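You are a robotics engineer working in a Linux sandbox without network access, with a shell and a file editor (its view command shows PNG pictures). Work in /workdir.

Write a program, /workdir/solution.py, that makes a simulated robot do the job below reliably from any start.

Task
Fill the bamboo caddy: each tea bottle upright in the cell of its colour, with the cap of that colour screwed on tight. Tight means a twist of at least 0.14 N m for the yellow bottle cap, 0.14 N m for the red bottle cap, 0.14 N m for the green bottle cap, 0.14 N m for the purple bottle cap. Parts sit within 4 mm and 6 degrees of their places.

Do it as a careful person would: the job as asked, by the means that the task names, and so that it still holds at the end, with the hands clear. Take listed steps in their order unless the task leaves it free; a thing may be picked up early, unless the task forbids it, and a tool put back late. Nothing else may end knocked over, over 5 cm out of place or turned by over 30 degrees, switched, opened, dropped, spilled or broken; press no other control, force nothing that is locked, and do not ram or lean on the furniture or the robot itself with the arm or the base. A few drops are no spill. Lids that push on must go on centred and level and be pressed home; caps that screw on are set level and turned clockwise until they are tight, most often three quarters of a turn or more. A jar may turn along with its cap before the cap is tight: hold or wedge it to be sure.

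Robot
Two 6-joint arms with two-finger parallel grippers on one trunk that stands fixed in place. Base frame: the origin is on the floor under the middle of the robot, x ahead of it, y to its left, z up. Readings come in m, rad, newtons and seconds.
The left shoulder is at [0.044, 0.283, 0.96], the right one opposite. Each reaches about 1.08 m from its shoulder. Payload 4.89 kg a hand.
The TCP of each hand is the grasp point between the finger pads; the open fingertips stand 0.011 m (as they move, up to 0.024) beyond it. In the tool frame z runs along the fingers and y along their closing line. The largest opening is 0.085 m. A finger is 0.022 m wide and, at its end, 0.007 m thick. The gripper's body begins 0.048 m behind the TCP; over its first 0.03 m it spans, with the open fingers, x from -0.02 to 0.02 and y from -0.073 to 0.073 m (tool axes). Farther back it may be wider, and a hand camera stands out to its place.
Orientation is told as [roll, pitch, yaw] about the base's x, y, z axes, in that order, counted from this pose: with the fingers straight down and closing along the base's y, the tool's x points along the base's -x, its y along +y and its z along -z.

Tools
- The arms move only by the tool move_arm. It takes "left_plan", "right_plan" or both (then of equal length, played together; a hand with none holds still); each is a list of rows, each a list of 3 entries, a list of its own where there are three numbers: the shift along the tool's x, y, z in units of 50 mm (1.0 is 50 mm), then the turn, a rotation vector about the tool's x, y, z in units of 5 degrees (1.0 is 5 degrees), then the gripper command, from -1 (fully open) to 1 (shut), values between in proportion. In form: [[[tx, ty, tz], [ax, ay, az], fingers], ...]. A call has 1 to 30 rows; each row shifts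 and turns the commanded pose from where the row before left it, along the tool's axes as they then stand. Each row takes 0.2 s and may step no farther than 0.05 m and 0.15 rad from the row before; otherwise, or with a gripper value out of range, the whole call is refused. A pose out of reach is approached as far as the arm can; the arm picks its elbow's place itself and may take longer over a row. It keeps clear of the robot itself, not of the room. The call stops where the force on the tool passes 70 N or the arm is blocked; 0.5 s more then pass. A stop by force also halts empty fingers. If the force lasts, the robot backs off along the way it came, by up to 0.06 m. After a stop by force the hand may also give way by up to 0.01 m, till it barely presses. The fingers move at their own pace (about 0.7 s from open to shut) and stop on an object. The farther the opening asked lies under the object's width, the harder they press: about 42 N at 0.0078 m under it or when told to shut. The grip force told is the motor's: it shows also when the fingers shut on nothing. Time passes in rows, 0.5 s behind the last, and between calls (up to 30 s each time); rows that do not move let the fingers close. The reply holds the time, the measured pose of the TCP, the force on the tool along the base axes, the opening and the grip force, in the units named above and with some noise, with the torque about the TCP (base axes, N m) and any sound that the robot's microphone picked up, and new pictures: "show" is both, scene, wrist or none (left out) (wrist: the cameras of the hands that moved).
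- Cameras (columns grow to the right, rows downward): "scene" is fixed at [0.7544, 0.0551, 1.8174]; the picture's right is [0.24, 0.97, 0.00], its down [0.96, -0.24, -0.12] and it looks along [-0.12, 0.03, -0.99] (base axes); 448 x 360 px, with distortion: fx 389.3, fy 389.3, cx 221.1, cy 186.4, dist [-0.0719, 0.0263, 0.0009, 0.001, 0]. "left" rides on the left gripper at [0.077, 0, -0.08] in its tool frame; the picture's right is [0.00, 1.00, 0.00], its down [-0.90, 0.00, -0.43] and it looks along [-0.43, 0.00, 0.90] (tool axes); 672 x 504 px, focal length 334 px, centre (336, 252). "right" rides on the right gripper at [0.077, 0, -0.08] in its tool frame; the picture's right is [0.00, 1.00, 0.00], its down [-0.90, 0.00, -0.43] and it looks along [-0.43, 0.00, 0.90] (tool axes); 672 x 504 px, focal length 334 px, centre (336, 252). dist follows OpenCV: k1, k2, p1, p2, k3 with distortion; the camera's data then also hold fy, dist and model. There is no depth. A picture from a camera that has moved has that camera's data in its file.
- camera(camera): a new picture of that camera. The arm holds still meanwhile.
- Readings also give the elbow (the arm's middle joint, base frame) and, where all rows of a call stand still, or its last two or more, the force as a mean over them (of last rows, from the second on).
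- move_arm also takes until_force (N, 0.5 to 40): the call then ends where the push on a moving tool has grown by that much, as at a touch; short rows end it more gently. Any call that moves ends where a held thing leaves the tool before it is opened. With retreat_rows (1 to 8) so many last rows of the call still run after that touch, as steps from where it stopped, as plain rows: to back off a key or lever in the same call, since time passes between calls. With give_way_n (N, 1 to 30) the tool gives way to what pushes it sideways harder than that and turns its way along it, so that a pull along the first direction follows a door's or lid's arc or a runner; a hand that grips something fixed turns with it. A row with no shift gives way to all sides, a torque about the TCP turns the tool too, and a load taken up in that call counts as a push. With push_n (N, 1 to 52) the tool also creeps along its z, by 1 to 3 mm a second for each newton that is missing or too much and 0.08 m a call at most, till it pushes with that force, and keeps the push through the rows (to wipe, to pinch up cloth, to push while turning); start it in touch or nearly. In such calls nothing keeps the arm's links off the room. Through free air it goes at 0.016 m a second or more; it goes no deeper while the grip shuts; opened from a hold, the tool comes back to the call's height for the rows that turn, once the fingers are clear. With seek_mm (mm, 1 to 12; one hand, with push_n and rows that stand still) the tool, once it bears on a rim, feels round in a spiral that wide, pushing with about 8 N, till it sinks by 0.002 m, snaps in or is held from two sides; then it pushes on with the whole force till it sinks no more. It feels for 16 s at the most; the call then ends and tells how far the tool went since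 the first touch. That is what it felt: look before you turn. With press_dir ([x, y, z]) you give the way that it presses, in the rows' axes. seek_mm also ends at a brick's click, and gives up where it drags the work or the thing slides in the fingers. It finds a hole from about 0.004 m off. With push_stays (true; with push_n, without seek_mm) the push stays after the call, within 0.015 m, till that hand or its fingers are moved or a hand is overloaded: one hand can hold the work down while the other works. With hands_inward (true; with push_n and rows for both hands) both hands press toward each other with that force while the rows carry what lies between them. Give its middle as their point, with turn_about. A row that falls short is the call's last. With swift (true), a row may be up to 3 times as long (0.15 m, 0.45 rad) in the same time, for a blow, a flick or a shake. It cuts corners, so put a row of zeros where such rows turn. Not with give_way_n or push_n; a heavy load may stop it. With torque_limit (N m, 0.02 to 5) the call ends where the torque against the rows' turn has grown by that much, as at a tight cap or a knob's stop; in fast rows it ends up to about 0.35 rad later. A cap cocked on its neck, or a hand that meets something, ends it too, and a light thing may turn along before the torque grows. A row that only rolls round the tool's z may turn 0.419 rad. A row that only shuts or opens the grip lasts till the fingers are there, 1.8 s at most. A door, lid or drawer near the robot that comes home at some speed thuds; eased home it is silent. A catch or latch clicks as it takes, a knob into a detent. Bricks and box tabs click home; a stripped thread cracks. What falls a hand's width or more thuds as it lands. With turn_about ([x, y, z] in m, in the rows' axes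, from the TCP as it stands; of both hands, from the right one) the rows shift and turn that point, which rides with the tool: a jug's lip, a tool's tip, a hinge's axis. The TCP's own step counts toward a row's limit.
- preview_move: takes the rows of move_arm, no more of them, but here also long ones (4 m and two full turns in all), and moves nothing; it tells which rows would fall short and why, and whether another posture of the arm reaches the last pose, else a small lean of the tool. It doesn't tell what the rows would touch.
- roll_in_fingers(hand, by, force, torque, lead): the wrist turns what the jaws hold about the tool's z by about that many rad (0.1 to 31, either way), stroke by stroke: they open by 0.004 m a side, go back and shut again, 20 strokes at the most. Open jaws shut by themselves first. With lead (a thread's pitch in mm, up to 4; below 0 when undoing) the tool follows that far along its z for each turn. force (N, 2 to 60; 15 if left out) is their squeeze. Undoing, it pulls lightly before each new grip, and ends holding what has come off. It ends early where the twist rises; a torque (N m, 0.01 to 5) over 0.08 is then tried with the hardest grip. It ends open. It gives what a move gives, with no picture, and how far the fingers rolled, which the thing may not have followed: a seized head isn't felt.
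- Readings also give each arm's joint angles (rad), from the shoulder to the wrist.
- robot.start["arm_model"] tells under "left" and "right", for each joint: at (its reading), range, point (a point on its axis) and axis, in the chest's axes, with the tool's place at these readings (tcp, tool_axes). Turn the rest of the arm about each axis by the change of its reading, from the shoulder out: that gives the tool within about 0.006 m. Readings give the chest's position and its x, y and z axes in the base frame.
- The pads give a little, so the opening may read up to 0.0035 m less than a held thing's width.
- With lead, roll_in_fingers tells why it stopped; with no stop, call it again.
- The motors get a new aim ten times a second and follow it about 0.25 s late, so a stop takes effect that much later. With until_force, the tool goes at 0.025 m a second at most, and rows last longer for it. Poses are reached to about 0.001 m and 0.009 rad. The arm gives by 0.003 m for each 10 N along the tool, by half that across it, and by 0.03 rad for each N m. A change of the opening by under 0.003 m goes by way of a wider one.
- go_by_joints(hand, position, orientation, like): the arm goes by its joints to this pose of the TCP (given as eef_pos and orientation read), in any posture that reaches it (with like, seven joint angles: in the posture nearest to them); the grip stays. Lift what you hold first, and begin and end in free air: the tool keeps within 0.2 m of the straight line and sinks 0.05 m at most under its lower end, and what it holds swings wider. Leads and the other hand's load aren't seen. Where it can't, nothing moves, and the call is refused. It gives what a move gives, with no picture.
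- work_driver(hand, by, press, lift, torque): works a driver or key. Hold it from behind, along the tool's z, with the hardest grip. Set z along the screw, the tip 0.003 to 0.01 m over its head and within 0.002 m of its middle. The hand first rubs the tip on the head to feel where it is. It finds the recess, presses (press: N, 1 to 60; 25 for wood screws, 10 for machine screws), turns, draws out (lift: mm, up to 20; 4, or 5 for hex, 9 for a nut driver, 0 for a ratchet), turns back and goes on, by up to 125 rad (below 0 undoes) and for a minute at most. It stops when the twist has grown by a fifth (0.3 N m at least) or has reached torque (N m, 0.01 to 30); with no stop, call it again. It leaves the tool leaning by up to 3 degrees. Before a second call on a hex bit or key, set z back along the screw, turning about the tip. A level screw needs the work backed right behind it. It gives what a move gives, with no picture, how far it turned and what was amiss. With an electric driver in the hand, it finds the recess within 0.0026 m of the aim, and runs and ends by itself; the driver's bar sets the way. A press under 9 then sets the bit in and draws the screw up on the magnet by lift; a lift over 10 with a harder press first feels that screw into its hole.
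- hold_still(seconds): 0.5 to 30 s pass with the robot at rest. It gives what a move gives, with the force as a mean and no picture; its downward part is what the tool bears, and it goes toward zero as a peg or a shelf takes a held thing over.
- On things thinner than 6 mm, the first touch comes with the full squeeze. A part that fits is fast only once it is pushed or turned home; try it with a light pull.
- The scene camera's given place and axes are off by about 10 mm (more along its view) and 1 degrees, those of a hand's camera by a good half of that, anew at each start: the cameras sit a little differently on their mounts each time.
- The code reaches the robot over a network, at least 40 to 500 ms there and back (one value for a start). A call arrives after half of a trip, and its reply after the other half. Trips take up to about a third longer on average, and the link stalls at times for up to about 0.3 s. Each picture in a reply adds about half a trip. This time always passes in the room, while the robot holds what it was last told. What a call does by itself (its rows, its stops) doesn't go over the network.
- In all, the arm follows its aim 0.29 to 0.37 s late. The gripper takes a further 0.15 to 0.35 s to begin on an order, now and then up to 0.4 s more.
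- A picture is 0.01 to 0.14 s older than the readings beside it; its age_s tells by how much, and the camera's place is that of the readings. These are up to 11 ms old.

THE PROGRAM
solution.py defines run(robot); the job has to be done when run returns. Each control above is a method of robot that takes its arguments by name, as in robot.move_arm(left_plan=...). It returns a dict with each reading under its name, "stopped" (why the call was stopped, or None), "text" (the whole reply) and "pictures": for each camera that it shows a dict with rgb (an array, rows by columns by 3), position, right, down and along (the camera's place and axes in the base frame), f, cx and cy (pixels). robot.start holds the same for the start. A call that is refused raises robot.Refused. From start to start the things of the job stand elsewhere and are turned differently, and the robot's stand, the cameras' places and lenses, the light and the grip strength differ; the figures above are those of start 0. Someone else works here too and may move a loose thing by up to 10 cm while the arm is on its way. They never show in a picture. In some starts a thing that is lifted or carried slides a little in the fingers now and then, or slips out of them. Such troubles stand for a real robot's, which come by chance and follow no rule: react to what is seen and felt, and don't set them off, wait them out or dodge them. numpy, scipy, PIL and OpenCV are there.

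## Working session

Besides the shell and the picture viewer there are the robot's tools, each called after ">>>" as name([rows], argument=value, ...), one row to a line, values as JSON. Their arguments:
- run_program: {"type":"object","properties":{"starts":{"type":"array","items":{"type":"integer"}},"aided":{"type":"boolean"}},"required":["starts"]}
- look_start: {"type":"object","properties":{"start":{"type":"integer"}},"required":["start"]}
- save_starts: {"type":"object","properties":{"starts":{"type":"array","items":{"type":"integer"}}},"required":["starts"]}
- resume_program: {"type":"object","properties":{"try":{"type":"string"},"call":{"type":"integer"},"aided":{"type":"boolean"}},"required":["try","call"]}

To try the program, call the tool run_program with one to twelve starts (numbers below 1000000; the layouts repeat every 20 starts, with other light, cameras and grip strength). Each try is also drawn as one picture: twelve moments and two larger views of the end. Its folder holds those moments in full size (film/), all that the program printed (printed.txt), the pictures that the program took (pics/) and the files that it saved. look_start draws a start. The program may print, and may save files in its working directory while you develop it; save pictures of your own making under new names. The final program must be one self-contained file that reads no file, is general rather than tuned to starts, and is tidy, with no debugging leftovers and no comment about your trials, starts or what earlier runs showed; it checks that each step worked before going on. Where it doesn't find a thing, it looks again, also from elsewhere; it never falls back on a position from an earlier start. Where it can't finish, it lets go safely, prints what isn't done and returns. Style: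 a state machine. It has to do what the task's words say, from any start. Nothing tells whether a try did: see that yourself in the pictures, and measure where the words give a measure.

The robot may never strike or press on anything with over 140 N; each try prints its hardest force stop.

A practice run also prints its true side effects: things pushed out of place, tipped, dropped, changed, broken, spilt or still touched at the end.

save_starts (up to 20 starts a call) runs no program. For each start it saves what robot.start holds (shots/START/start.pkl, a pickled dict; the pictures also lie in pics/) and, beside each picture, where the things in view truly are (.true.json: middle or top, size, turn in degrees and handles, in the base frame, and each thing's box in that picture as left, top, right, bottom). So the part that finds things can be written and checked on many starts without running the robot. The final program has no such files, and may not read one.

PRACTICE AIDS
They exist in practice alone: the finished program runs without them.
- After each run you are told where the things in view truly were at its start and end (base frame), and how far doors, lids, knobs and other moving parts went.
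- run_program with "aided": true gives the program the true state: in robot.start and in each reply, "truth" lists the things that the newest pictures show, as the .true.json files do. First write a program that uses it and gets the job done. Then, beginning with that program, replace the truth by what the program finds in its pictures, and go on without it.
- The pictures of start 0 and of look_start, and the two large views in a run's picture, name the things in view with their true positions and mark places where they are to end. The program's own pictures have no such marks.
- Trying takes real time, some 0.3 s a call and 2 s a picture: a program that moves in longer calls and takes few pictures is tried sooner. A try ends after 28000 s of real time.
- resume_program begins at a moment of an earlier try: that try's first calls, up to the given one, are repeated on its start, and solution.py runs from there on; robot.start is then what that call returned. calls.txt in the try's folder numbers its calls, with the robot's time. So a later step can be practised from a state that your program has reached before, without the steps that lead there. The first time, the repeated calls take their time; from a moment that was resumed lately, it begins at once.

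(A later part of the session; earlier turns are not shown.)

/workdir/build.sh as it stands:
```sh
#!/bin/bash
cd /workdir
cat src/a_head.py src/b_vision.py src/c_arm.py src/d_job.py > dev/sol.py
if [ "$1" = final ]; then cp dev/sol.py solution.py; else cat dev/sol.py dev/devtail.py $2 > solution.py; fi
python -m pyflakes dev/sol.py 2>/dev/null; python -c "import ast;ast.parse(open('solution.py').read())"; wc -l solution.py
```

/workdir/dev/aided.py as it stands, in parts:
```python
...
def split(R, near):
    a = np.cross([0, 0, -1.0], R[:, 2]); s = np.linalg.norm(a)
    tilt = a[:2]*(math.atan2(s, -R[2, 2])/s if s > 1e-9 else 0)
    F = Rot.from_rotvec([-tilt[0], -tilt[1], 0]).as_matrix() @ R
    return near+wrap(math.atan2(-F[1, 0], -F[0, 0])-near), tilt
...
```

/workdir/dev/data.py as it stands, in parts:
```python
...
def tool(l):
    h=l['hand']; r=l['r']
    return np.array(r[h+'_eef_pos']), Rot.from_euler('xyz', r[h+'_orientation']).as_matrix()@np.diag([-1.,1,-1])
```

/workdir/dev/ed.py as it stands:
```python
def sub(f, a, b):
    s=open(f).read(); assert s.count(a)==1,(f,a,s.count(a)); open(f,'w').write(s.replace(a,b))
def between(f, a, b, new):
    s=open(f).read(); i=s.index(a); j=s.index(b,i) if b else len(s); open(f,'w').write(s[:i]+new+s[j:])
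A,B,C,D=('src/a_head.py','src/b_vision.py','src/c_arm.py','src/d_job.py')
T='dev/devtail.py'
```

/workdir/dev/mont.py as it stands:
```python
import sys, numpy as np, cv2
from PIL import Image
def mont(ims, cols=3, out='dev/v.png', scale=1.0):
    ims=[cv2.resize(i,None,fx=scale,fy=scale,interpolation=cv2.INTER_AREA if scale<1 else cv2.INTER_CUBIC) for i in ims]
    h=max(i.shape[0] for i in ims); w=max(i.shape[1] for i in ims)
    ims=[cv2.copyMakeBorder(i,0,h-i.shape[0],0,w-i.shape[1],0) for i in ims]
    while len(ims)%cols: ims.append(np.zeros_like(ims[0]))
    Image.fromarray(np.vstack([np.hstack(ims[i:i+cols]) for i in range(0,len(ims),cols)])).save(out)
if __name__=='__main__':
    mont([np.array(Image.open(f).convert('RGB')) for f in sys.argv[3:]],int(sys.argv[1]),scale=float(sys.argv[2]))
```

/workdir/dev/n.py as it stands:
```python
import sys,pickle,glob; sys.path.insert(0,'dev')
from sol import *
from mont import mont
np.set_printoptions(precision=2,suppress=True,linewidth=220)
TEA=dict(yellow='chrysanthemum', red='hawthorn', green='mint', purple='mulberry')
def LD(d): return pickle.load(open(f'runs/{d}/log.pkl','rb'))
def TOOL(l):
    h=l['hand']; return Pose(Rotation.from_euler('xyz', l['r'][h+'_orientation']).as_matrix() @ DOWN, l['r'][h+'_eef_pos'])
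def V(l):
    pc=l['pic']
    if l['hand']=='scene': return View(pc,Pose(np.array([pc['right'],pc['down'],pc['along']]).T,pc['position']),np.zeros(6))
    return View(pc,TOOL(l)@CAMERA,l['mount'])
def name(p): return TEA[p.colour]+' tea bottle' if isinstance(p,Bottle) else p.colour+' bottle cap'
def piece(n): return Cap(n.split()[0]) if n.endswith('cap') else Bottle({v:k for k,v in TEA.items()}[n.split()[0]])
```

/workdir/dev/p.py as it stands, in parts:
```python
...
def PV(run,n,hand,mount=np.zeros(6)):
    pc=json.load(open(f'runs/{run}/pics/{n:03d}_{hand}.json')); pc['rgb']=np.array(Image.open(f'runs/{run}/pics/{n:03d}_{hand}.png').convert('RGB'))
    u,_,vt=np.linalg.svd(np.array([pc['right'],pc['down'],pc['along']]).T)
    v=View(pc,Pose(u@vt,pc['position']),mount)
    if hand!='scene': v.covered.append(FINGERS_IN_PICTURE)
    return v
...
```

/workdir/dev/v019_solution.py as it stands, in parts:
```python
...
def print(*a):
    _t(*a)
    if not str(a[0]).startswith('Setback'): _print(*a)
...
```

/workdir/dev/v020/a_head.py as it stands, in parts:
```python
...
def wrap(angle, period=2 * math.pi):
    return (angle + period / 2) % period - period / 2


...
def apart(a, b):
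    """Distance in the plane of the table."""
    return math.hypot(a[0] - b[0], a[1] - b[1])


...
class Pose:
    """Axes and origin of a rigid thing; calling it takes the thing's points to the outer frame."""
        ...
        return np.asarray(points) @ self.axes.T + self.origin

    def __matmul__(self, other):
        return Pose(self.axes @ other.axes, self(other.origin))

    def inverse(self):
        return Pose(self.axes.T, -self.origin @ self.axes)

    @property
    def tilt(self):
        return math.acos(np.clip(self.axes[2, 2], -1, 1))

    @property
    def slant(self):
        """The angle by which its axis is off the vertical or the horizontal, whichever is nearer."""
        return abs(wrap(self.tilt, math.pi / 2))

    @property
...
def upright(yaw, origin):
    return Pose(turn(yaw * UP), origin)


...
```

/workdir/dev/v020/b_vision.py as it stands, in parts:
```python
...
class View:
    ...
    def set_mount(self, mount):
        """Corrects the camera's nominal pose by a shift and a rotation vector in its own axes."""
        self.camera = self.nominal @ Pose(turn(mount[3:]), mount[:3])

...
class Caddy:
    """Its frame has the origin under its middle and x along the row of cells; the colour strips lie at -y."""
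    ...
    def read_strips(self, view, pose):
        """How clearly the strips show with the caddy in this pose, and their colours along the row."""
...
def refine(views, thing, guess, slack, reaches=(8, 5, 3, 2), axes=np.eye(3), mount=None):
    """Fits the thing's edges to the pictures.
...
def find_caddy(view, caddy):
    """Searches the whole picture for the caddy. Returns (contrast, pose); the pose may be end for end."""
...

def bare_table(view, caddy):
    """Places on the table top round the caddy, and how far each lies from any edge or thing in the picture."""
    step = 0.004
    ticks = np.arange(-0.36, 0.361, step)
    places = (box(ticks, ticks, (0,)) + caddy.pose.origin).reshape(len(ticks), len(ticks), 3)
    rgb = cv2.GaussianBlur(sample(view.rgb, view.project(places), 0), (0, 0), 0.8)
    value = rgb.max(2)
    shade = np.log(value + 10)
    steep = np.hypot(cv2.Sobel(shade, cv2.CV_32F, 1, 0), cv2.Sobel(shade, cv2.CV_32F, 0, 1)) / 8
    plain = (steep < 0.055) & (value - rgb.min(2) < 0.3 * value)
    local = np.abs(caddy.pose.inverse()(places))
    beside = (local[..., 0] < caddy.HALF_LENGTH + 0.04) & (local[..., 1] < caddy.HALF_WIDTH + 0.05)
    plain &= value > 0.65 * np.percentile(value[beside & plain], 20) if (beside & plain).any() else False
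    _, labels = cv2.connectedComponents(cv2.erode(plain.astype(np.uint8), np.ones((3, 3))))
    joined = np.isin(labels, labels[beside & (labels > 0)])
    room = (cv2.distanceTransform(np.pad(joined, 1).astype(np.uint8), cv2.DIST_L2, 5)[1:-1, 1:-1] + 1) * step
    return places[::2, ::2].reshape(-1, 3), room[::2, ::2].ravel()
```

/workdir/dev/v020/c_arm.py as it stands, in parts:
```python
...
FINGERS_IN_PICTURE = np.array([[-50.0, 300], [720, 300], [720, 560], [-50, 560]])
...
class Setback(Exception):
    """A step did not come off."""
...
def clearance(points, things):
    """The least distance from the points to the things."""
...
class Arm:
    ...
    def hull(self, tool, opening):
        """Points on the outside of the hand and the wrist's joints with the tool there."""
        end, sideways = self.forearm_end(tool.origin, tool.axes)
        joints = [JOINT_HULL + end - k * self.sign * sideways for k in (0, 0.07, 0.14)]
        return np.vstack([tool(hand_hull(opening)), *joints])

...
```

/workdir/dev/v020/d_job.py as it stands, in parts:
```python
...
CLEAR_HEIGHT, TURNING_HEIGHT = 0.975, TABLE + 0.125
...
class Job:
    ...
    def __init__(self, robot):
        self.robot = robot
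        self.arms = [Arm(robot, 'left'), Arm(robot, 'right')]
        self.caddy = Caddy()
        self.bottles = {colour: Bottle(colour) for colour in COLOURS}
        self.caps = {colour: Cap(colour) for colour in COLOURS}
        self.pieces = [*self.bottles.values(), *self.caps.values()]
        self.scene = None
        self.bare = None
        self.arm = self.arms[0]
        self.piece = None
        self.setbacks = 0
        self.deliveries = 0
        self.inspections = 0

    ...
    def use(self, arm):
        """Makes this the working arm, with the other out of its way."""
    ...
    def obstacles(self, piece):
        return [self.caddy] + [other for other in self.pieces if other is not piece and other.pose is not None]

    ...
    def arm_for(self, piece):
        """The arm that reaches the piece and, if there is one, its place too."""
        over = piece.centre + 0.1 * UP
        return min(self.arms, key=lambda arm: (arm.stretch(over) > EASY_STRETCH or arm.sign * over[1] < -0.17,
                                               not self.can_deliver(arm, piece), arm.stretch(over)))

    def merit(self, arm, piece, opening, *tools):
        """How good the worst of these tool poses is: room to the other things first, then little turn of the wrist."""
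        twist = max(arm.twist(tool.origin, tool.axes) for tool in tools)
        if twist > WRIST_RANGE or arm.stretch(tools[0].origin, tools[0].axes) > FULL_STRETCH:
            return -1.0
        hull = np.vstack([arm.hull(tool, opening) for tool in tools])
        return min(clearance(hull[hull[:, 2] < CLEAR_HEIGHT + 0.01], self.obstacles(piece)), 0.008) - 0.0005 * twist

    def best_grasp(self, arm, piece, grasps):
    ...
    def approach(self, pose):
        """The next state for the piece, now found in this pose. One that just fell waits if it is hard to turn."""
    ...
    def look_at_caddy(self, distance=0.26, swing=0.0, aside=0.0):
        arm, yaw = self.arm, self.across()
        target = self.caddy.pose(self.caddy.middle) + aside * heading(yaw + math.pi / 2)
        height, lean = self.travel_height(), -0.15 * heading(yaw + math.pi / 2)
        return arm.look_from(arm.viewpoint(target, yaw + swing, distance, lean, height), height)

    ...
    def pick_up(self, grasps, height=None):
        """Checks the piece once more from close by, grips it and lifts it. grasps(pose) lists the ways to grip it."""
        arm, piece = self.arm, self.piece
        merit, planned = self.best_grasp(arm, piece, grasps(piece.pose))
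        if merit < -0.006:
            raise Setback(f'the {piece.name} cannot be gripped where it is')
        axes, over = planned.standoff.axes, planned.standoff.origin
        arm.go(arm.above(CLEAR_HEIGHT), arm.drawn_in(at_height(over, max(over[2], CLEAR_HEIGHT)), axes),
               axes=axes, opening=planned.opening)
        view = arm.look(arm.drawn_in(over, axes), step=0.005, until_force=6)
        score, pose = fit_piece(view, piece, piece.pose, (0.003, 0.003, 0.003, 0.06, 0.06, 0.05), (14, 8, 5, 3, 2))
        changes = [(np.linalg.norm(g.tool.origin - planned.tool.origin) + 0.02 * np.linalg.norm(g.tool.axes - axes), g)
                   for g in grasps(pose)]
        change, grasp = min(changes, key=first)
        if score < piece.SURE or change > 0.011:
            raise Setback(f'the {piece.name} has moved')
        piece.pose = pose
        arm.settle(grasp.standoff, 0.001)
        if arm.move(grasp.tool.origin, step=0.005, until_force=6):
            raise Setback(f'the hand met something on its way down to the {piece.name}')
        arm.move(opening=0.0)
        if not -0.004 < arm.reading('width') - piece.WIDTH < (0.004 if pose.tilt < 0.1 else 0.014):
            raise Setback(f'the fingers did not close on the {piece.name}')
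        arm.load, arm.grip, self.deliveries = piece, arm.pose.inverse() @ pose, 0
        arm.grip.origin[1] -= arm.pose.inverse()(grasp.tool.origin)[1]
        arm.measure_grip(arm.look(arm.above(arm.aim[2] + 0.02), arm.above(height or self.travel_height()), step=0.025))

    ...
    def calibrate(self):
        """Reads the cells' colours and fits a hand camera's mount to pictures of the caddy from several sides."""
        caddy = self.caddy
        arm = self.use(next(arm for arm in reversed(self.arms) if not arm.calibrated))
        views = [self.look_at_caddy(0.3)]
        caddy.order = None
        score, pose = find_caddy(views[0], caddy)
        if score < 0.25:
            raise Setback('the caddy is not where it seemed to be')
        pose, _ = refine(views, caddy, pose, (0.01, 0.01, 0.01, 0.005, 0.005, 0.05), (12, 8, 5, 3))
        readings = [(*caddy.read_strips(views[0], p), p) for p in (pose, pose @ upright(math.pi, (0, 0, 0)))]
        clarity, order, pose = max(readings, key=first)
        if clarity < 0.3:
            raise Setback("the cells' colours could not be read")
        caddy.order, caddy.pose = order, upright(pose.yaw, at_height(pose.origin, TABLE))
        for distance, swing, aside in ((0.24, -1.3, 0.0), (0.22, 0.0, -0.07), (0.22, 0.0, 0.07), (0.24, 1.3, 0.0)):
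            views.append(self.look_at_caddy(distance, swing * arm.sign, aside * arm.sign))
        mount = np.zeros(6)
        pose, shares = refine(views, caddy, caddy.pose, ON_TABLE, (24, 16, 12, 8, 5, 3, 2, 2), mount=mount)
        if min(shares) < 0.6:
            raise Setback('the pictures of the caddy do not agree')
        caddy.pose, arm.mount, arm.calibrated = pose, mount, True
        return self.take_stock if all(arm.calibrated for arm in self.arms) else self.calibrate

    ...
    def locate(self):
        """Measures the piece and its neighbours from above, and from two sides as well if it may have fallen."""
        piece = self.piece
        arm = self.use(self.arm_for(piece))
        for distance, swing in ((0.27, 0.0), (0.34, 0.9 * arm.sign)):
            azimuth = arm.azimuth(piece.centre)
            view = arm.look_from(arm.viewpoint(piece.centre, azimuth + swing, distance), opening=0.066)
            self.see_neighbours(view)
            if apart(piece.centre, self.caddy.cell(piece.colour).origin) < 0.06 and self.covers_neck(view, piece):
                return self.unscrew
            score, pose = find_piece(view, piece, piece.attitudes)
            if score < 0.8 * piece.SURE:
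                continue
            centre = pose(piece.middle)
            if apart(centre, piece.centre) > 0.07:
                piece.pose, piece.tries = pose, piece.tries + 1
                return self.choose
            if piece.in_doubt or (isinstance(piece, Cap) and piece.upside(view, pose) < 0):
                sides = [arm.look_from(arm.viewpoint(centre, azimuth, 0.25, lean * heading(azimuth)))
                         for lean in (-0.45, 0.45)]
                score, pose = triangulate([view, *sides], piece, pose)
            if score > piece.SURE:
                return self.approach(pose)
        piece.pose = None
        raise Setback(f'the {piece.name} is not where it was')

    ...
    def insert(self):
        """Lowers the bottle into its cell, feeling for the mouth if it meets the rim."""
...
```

View /workdir/dev/v.png

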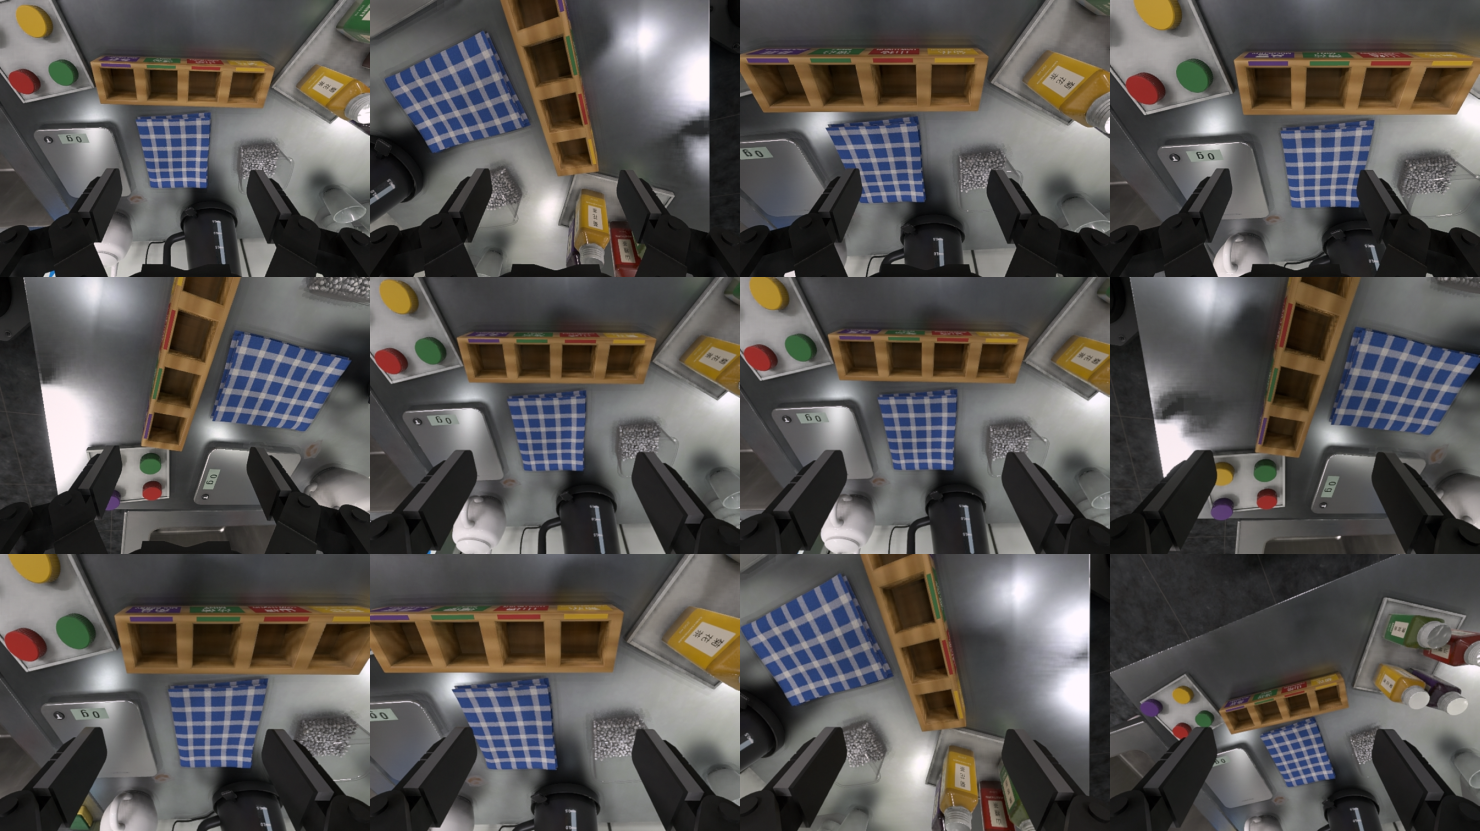

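```bash
cd /workdir && PYTHONPATH=dev:$PYTHONPATH python - <<'E'
from ed import *
sub(B,'''def bare_table(view, caddy):''','''def read_caddy(view, caddy, rough):
    """(clarity, colours along the row, pose) for the caddy's pose near the rough one that shows its strips best."""
    readings = []
    for shift in (0.0, -0.015, 0.015, -0.03, 0.03):
        guess = rough @ upright(0, (shift, 0, 0))
        pose, _ = refine([view], caddy, guess, (0.01, 0.01, 0.01, 0.005, 0.005, 0.05), (12, 8, 5, 3))
        readings += [(*caddy.read_strips(view, p), p) for p in (pose, pose @ upright(math.pi, (0, 0, 0)))]
    return max(readings, key=first)


def bare_table(view, caddy):''')
sub(D,'''        pose, _ = refine(views, caddy, pose, (0.01, 0.01, 0.01, 0.005, 0.005, 0.05), (12, 8, 5, 3))
        readings = [(*caddy.read_strips(views[0], p), p) for p in (pose, pose @ upright(math.pi, (0, 0, 0)))]
        clarity, order, pose = max(readings, key=first)
''','''        clarity, order, pose = read_caddy(views[0], caddy, pose)
''')
sub(D,'''        views = [self.look_at_caddy(0.3)]
''','''        views = [self.look_at_caddy(0.3 + 0.02 * self.setbacks)]
''')
sub(D,'''        self.setbacks = 0
        self.deliveries''','''        self.missed = []
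        self.setbacks = 0
        self.deliveries''')
sub(D,'''        """How good the worst of these tool poses is: room to the other things first, then little turn of the wrist."""
''','''        """How good the worst of these tool poses is, by the room to other things, the wrist's turn and past misses."""
''')
sub(D,'''        return min(clearance(hull[hull[:, 2] < CLEAR_HEIGHT + 0.01], self.obstacles(piece)), 0.008) - 0.0005 * twist
''','''        room = clearance(hull[hull[:, 2] < CLEAR_HEIGHT + 0.01], self.obstacles(piece))
        misses = sum(tools[0].distance(missed) < 0.005 for missed in self.missed)
        return min(room, 0.008) - 0.0005 * twist - 0.002 * misses
''')
sub(A,'''    @property
    def tilt(self):''','''    def distance(self, other):
        """The distance between the origins, with a share for the turn between the axes."""
        return np.linalg.norm(self.origin - other.origin) + 0.02 * np.linalg.norm(self.axes - other.axes)

    @property
    def tilt(self):''')
sub(D,'''        axes, over = planned.standoff.axes, planned.standoff.origin
''','''        self.missed.append(planned.tool)  # until the fingers have closed on the piece
        axes, over = planned.standoff.axes, planned.standoff.origin
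''')
sub(D,'''        changes = [(np.linalg.norm(g.tool.origin - planned.tool.origin) + 0.02 * np.linalg.norm(g.tool.axes - axes), g)
                   for g in grasps(pose)]
        change, grasp = min(changes, key=first)
        if score < piece.SURE or change > 0.011:
            raise Setback(f'the {piece.name} has moved')
''','''        change, grasp = min(((g.tool.distance(planned.tool), g) for g in grasps(pose)), key=first)
        unmoved = np.linalg.norm(pose(piece.middle) - piece.centre) < 0.0025
        if score < (0.5 if unmoved else 1.0) * piece.SURE or change > 0.011:
            raise Setback(f'the {piece.name} is not seen where it was')
''')
sub(D,'''        arm.load, arm.grip, self.deliveries = piece, arm.pose.inverse() @ pose, 0
''','''        self.missed.pop()
        arm.load, arm.grip, self.deliveries = piece, arm.pose.inverse() @ pose, 0
''')
E
./build.sh final; cat > dev/t_cal.py <<'E'
import sys,glob; sys.path.insert(0,'dev')
from n import *
from multiprocessing import Pool
def one(d):
    try: L=LD(d)
    except Exception: return []
    out=[]
    for i,l in enumerate(L):
        if l['tag']=='calibrate' and (L[i-1]['tag']!='calibrate' or L[i-1]['hand']!=l['hand']):
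            v=V(l); v.set_mount(np.zeros(6)); v.covered.append(FINGERS_IN_PICTURE); c=Caddy(); c.pose=Pose(*l['caddy'])
            s,rough=find_caddy(v,c)
            p,_=refine([v],c,rough,(0.01,0.01,0.01,0.005,0.005,0.05),(12,8,5,3))
            old=max(c.read_strips(v,q)[0] for q in (p,p@upright(math.pi,(0,0,0))))
            cl,order,p=read_caddy(v,c,rough)
            ref=[Pose(*m['caddy']) for m in L if m['tag'] in('locate','grasp')][0]
            out.append(f"{d} {l['hand']} s {s:.2f} old {old:.2f} new {cl:.2f} off {apart(p.origin,ref.origin)*1000:.0f} yaw {math.degrees(wrap(p.yaw-ref.yaw)):.1f} {''.join(o[0] for o in order)}")
    return out
if __name__=='__main__':
    ds=[d[5:] for d in sorted(glob.glob('runs/01[245-69]_*'))]
    with Pool(4) as P:
        for o in P.imap(one,ds):
            print(' | '.join(x[4:] if k==0 else x.split(' ',1)[1] for k,x in enumerate(o)))
E
nproc; python dev/t_cal.py; python - <<'E'
import sys,glob; sys.path.insert(0,'dev')
from p import *
v=PV('020_start133',14,'left'); caddy=Caddy(); caddy.pose=upright(math.radians(-94),(0.801,-0.026,0.8))
s,r=find_caddy(v,caddy); cl,o,p=read_caddy(v,caddy,r); print(cl,o,p.origin)
E
```

```text
1568 solution.py
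2








start61 right s 0.64 old 0.95 new 0.95 off 7 yaw 0.3 yrgp | left s 0.63 old 0.92 new 0.92 off 1 yaw -0.2 yrgp
start62 right s 0.63 old 0.96 new 0.96 off 4 yaw -0.5 yrgp | left s 0.65 old 0.96 new 0.96 off 3 yaw -0.4 yrgp
start64 right s 0.70 old 0.92 new 0.92 off 8 yaw -0.5 yrgp | left s 0.62 old 0.99 new 0.99 off 4 yaw -0.1 yrgp
start67 right s 0.54 old 0.87 new 0.87 off 9 yaw 0.6 yrgp | left s 0.65 old 0.94 new 0.94 off 2 yaw 0.0 yrgp
start70 right s 0.68 old 0.97 new 0.97 off 4 yaw 0.2 yrgp | left s 0.70 old 0.95 new 0.95 off 2 yaw -0.1 yrgp
start73 right s 0.66 old 0.96 new 0.96 off 6 yaw -0.3 yrgp | left s 0.55 old 0.92 new 0.92 off 5 yaw 0.5 yrgp
start76 right s 0.65 old 0.96 new 0.96 off 3 yaw -0.6 yrgp | left s 0.66 old 0.95 new 0.95 off 1 yaw -0.3 yrgp
start78 right s 0.63 old 0.92 new 0.92 off 9 yaw -0.1 yrgp | left s 0.66 old 0.96 new 0.96 off 8 yaw 0.5 yrgp
start81 right s 0.63 old 0.94 new 0.94 off 14 yaw -0.1 yrgp | left s 0.64 old 0.91 new 0.91 off 3 yaw 0.3 yrgp
start83 right s 0.77 old 0.96 new 0.96 off 2 yaw 0.4 yrgp | left s 0.65 old 0.94 new 0.94 off 5 yaw -0.3 yrgp
start84 right s 0.64 old 0.91 new 0.91 off 7 yaw -0.2 yrgp | left s 0.63 old 0.92 new 0.92 off 2 yaw -0.5 yrgp
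start90 right s 0.64 old 0.91 new 0.91 off 7 yaw 0.2 yrgp | left s 0.58 old 0.95 new 0.95 off 8 yaw 0.9 yrgp
start93 right s 0.52 old 0.95 new 0.95 off 6 yaw -0.3 yrgp | left s 0.66 old 0.96 new 0.96 off 1 yaw 0.2 yrgp
start96 right s 0.66 old 0.93 new 0.93 off 4 yaw 0.2 yrgp | left s 0.66 old 0.95 new 0.95 off 3 yaw 0.6 yrgp
start97 right s 0.67 old 0.96 new 0.96 off 2 yaw -0.0 yrgp | left s 0.64 old 0.91 new 0.91 off 5 yaw -0.2 yrgp
start98 right s 0.65 old 0.95 new 0.95 off 2 yaw -0.0 yrgp | left s 0.80 old 0.97 new 0.97 off 6 yaw 0.6 yrgp
start102 right s 0.63 old 0.90 new 0.90 off 4 yaw -0.1 yrgp | left s 0.80 old 0.84 new 0.84 off 7 yaw 0.7 yrgp
start105 right s 0.67 old 0.98 new 0.98 off 1 yaw 0.2 yrgp | left s 0.66 old 0.97 new 0.97 off 6 yaw -0.2 yrgp
start108 right s 0.57 old 0.94 new 0.94 off 2 yaw 0.4 yrgp | left s 0.66 old 0.94 new 0.94 off 1 yaw -0.4 yrgp
start111 right s 0.74 old 0.94 new 0.94 off 5 yaw -0.5 yrgp | left s 0.65 old 0.95 new 0.95 off 7 yaw -0.2 yrgp

start96 right s 0.65 old 0.95 new 0.95 off 4 yaw 0.1 yrgp | left s 0.65 old 0.97 new 0.97 off 3 yaw 0.5 yrgp
start97 right s 0.67 old 0.96 new 0.96 off 2 yaw -0.0 yrgp | left s 0.65 old 0.92 new 0.92 off 5 yaw -0.2 yrgp
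start98 right s 0.64 old 0.95 new 0.95 off 2 yaw -0.1 yrgp | left s 0.81 old 0.95 new 0.95 off 6 yaw 0.5 yrgp
start120 right s 0.65 old 0.95 new 0.95 off 3 yaw 0.1 yrgp | left s 0.62 old 0.95 new 0.95 off 4 yaw 0.4 yrgp
start121 right s 0.53 old 0.95 new 0.95 off 5 yaw -0.4 yrgp | left s 0.65 old 0.94 new 0.94 off 6 yaw -0.6 yrgp
start122 right s 0.71 old 0.92 new 0.92 off 8 yaw 0.7 yrgp | left s 0.65 old 0.96 new 0.96 off 8 yaw 0.5 yrgp
start123 right s 0.71 old 0.96 new 0.96 off 11 yaw -0.0 yrgp | left s 0.65 old 0.94 new 0.94 off 4 yaw -0.7 yrgp
start124 right s 0.52 old 0.94 new 0.94 off 8 yaw -0.2 yrgp | left s 0.52 old 0.95 new 0.95 off 5 yaw 0.3 yrgp
start125 right s 0.88 old 0.94 new 0.94 off 17 yaw -0.5 yrgp | left s 0.62 old 0.95 new 0.95 off 5 yaw 0.3 yrgp
start126 right s 0.63 old 0.92 new 0.92 off 9 yaw 0.4 yrgp | left s 0.64 old 0.90 new 0.90 off 4 yaw -0.5 yrgp
start127 right s 0.64 old 0.93 new 0.96 off 8 yaw -0.9 yrgp | left s 0.53 old 0.89 new 0.89 off 5 yaw 0.2 yrgp
start128 right s 0.52 old 0.93 new 0.93 off 6 yaw 0.7 yrgp | left s 0.65 old 0.94 new 0.95 off 9 yaw 0.1 yrgp
start129 right s 0.66 old 0.94 new 0.94 off 3 yaw 0.4 yrgp | left s 0.77 old 0.95 new 0.95 off 6 yaw 0.6 yrgp
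start130 right s 0.66 old 0.95 new 0.95 off 9 yaw 0.9 yrgp | left s 0.68 old 0.95 new 0.95 off 6 yaw -0.3 yrgp
start131 right s 0.53 old 0.90 new 0.90 off 6 yaw 0.3 yrgp | left s 0.65 old 0.94 new 0.94 off 2 yaw 0.1 yrgp
0.93167734 ('yellow', 'red', 'green', 'purple') [ 0.7911 -0.0213  0.8114]
```

```bash
cd /workdir && PYTHONPATH=dev:$PYTHONPATH python - <<'E'
from ed import *
sub(D,'''        arm = self.use(self.arm_for(piece))
        for distance, swing in ((0.27, 0.0), (0.34, 0.9 * arm.sign)):''','''        arm, sure = self.use(self.arm_for(piece)), piece.SURE * (1 - 0.015 * piece.tries)
        for distance, swing in ((0.27, 0.0), (0.34, 0.9 * arm.sign)):''')
sub(D,"if score < 0.8 * piece.SURE:","if score < 0.8 * sure:")
sub(D,"""            if score > piece.SURE:
                return self.approach(pose)""","""            if score > sure:
                return self.approach(pose)""")
E
./build.sh dev
```

```text
1639 solution.py
```

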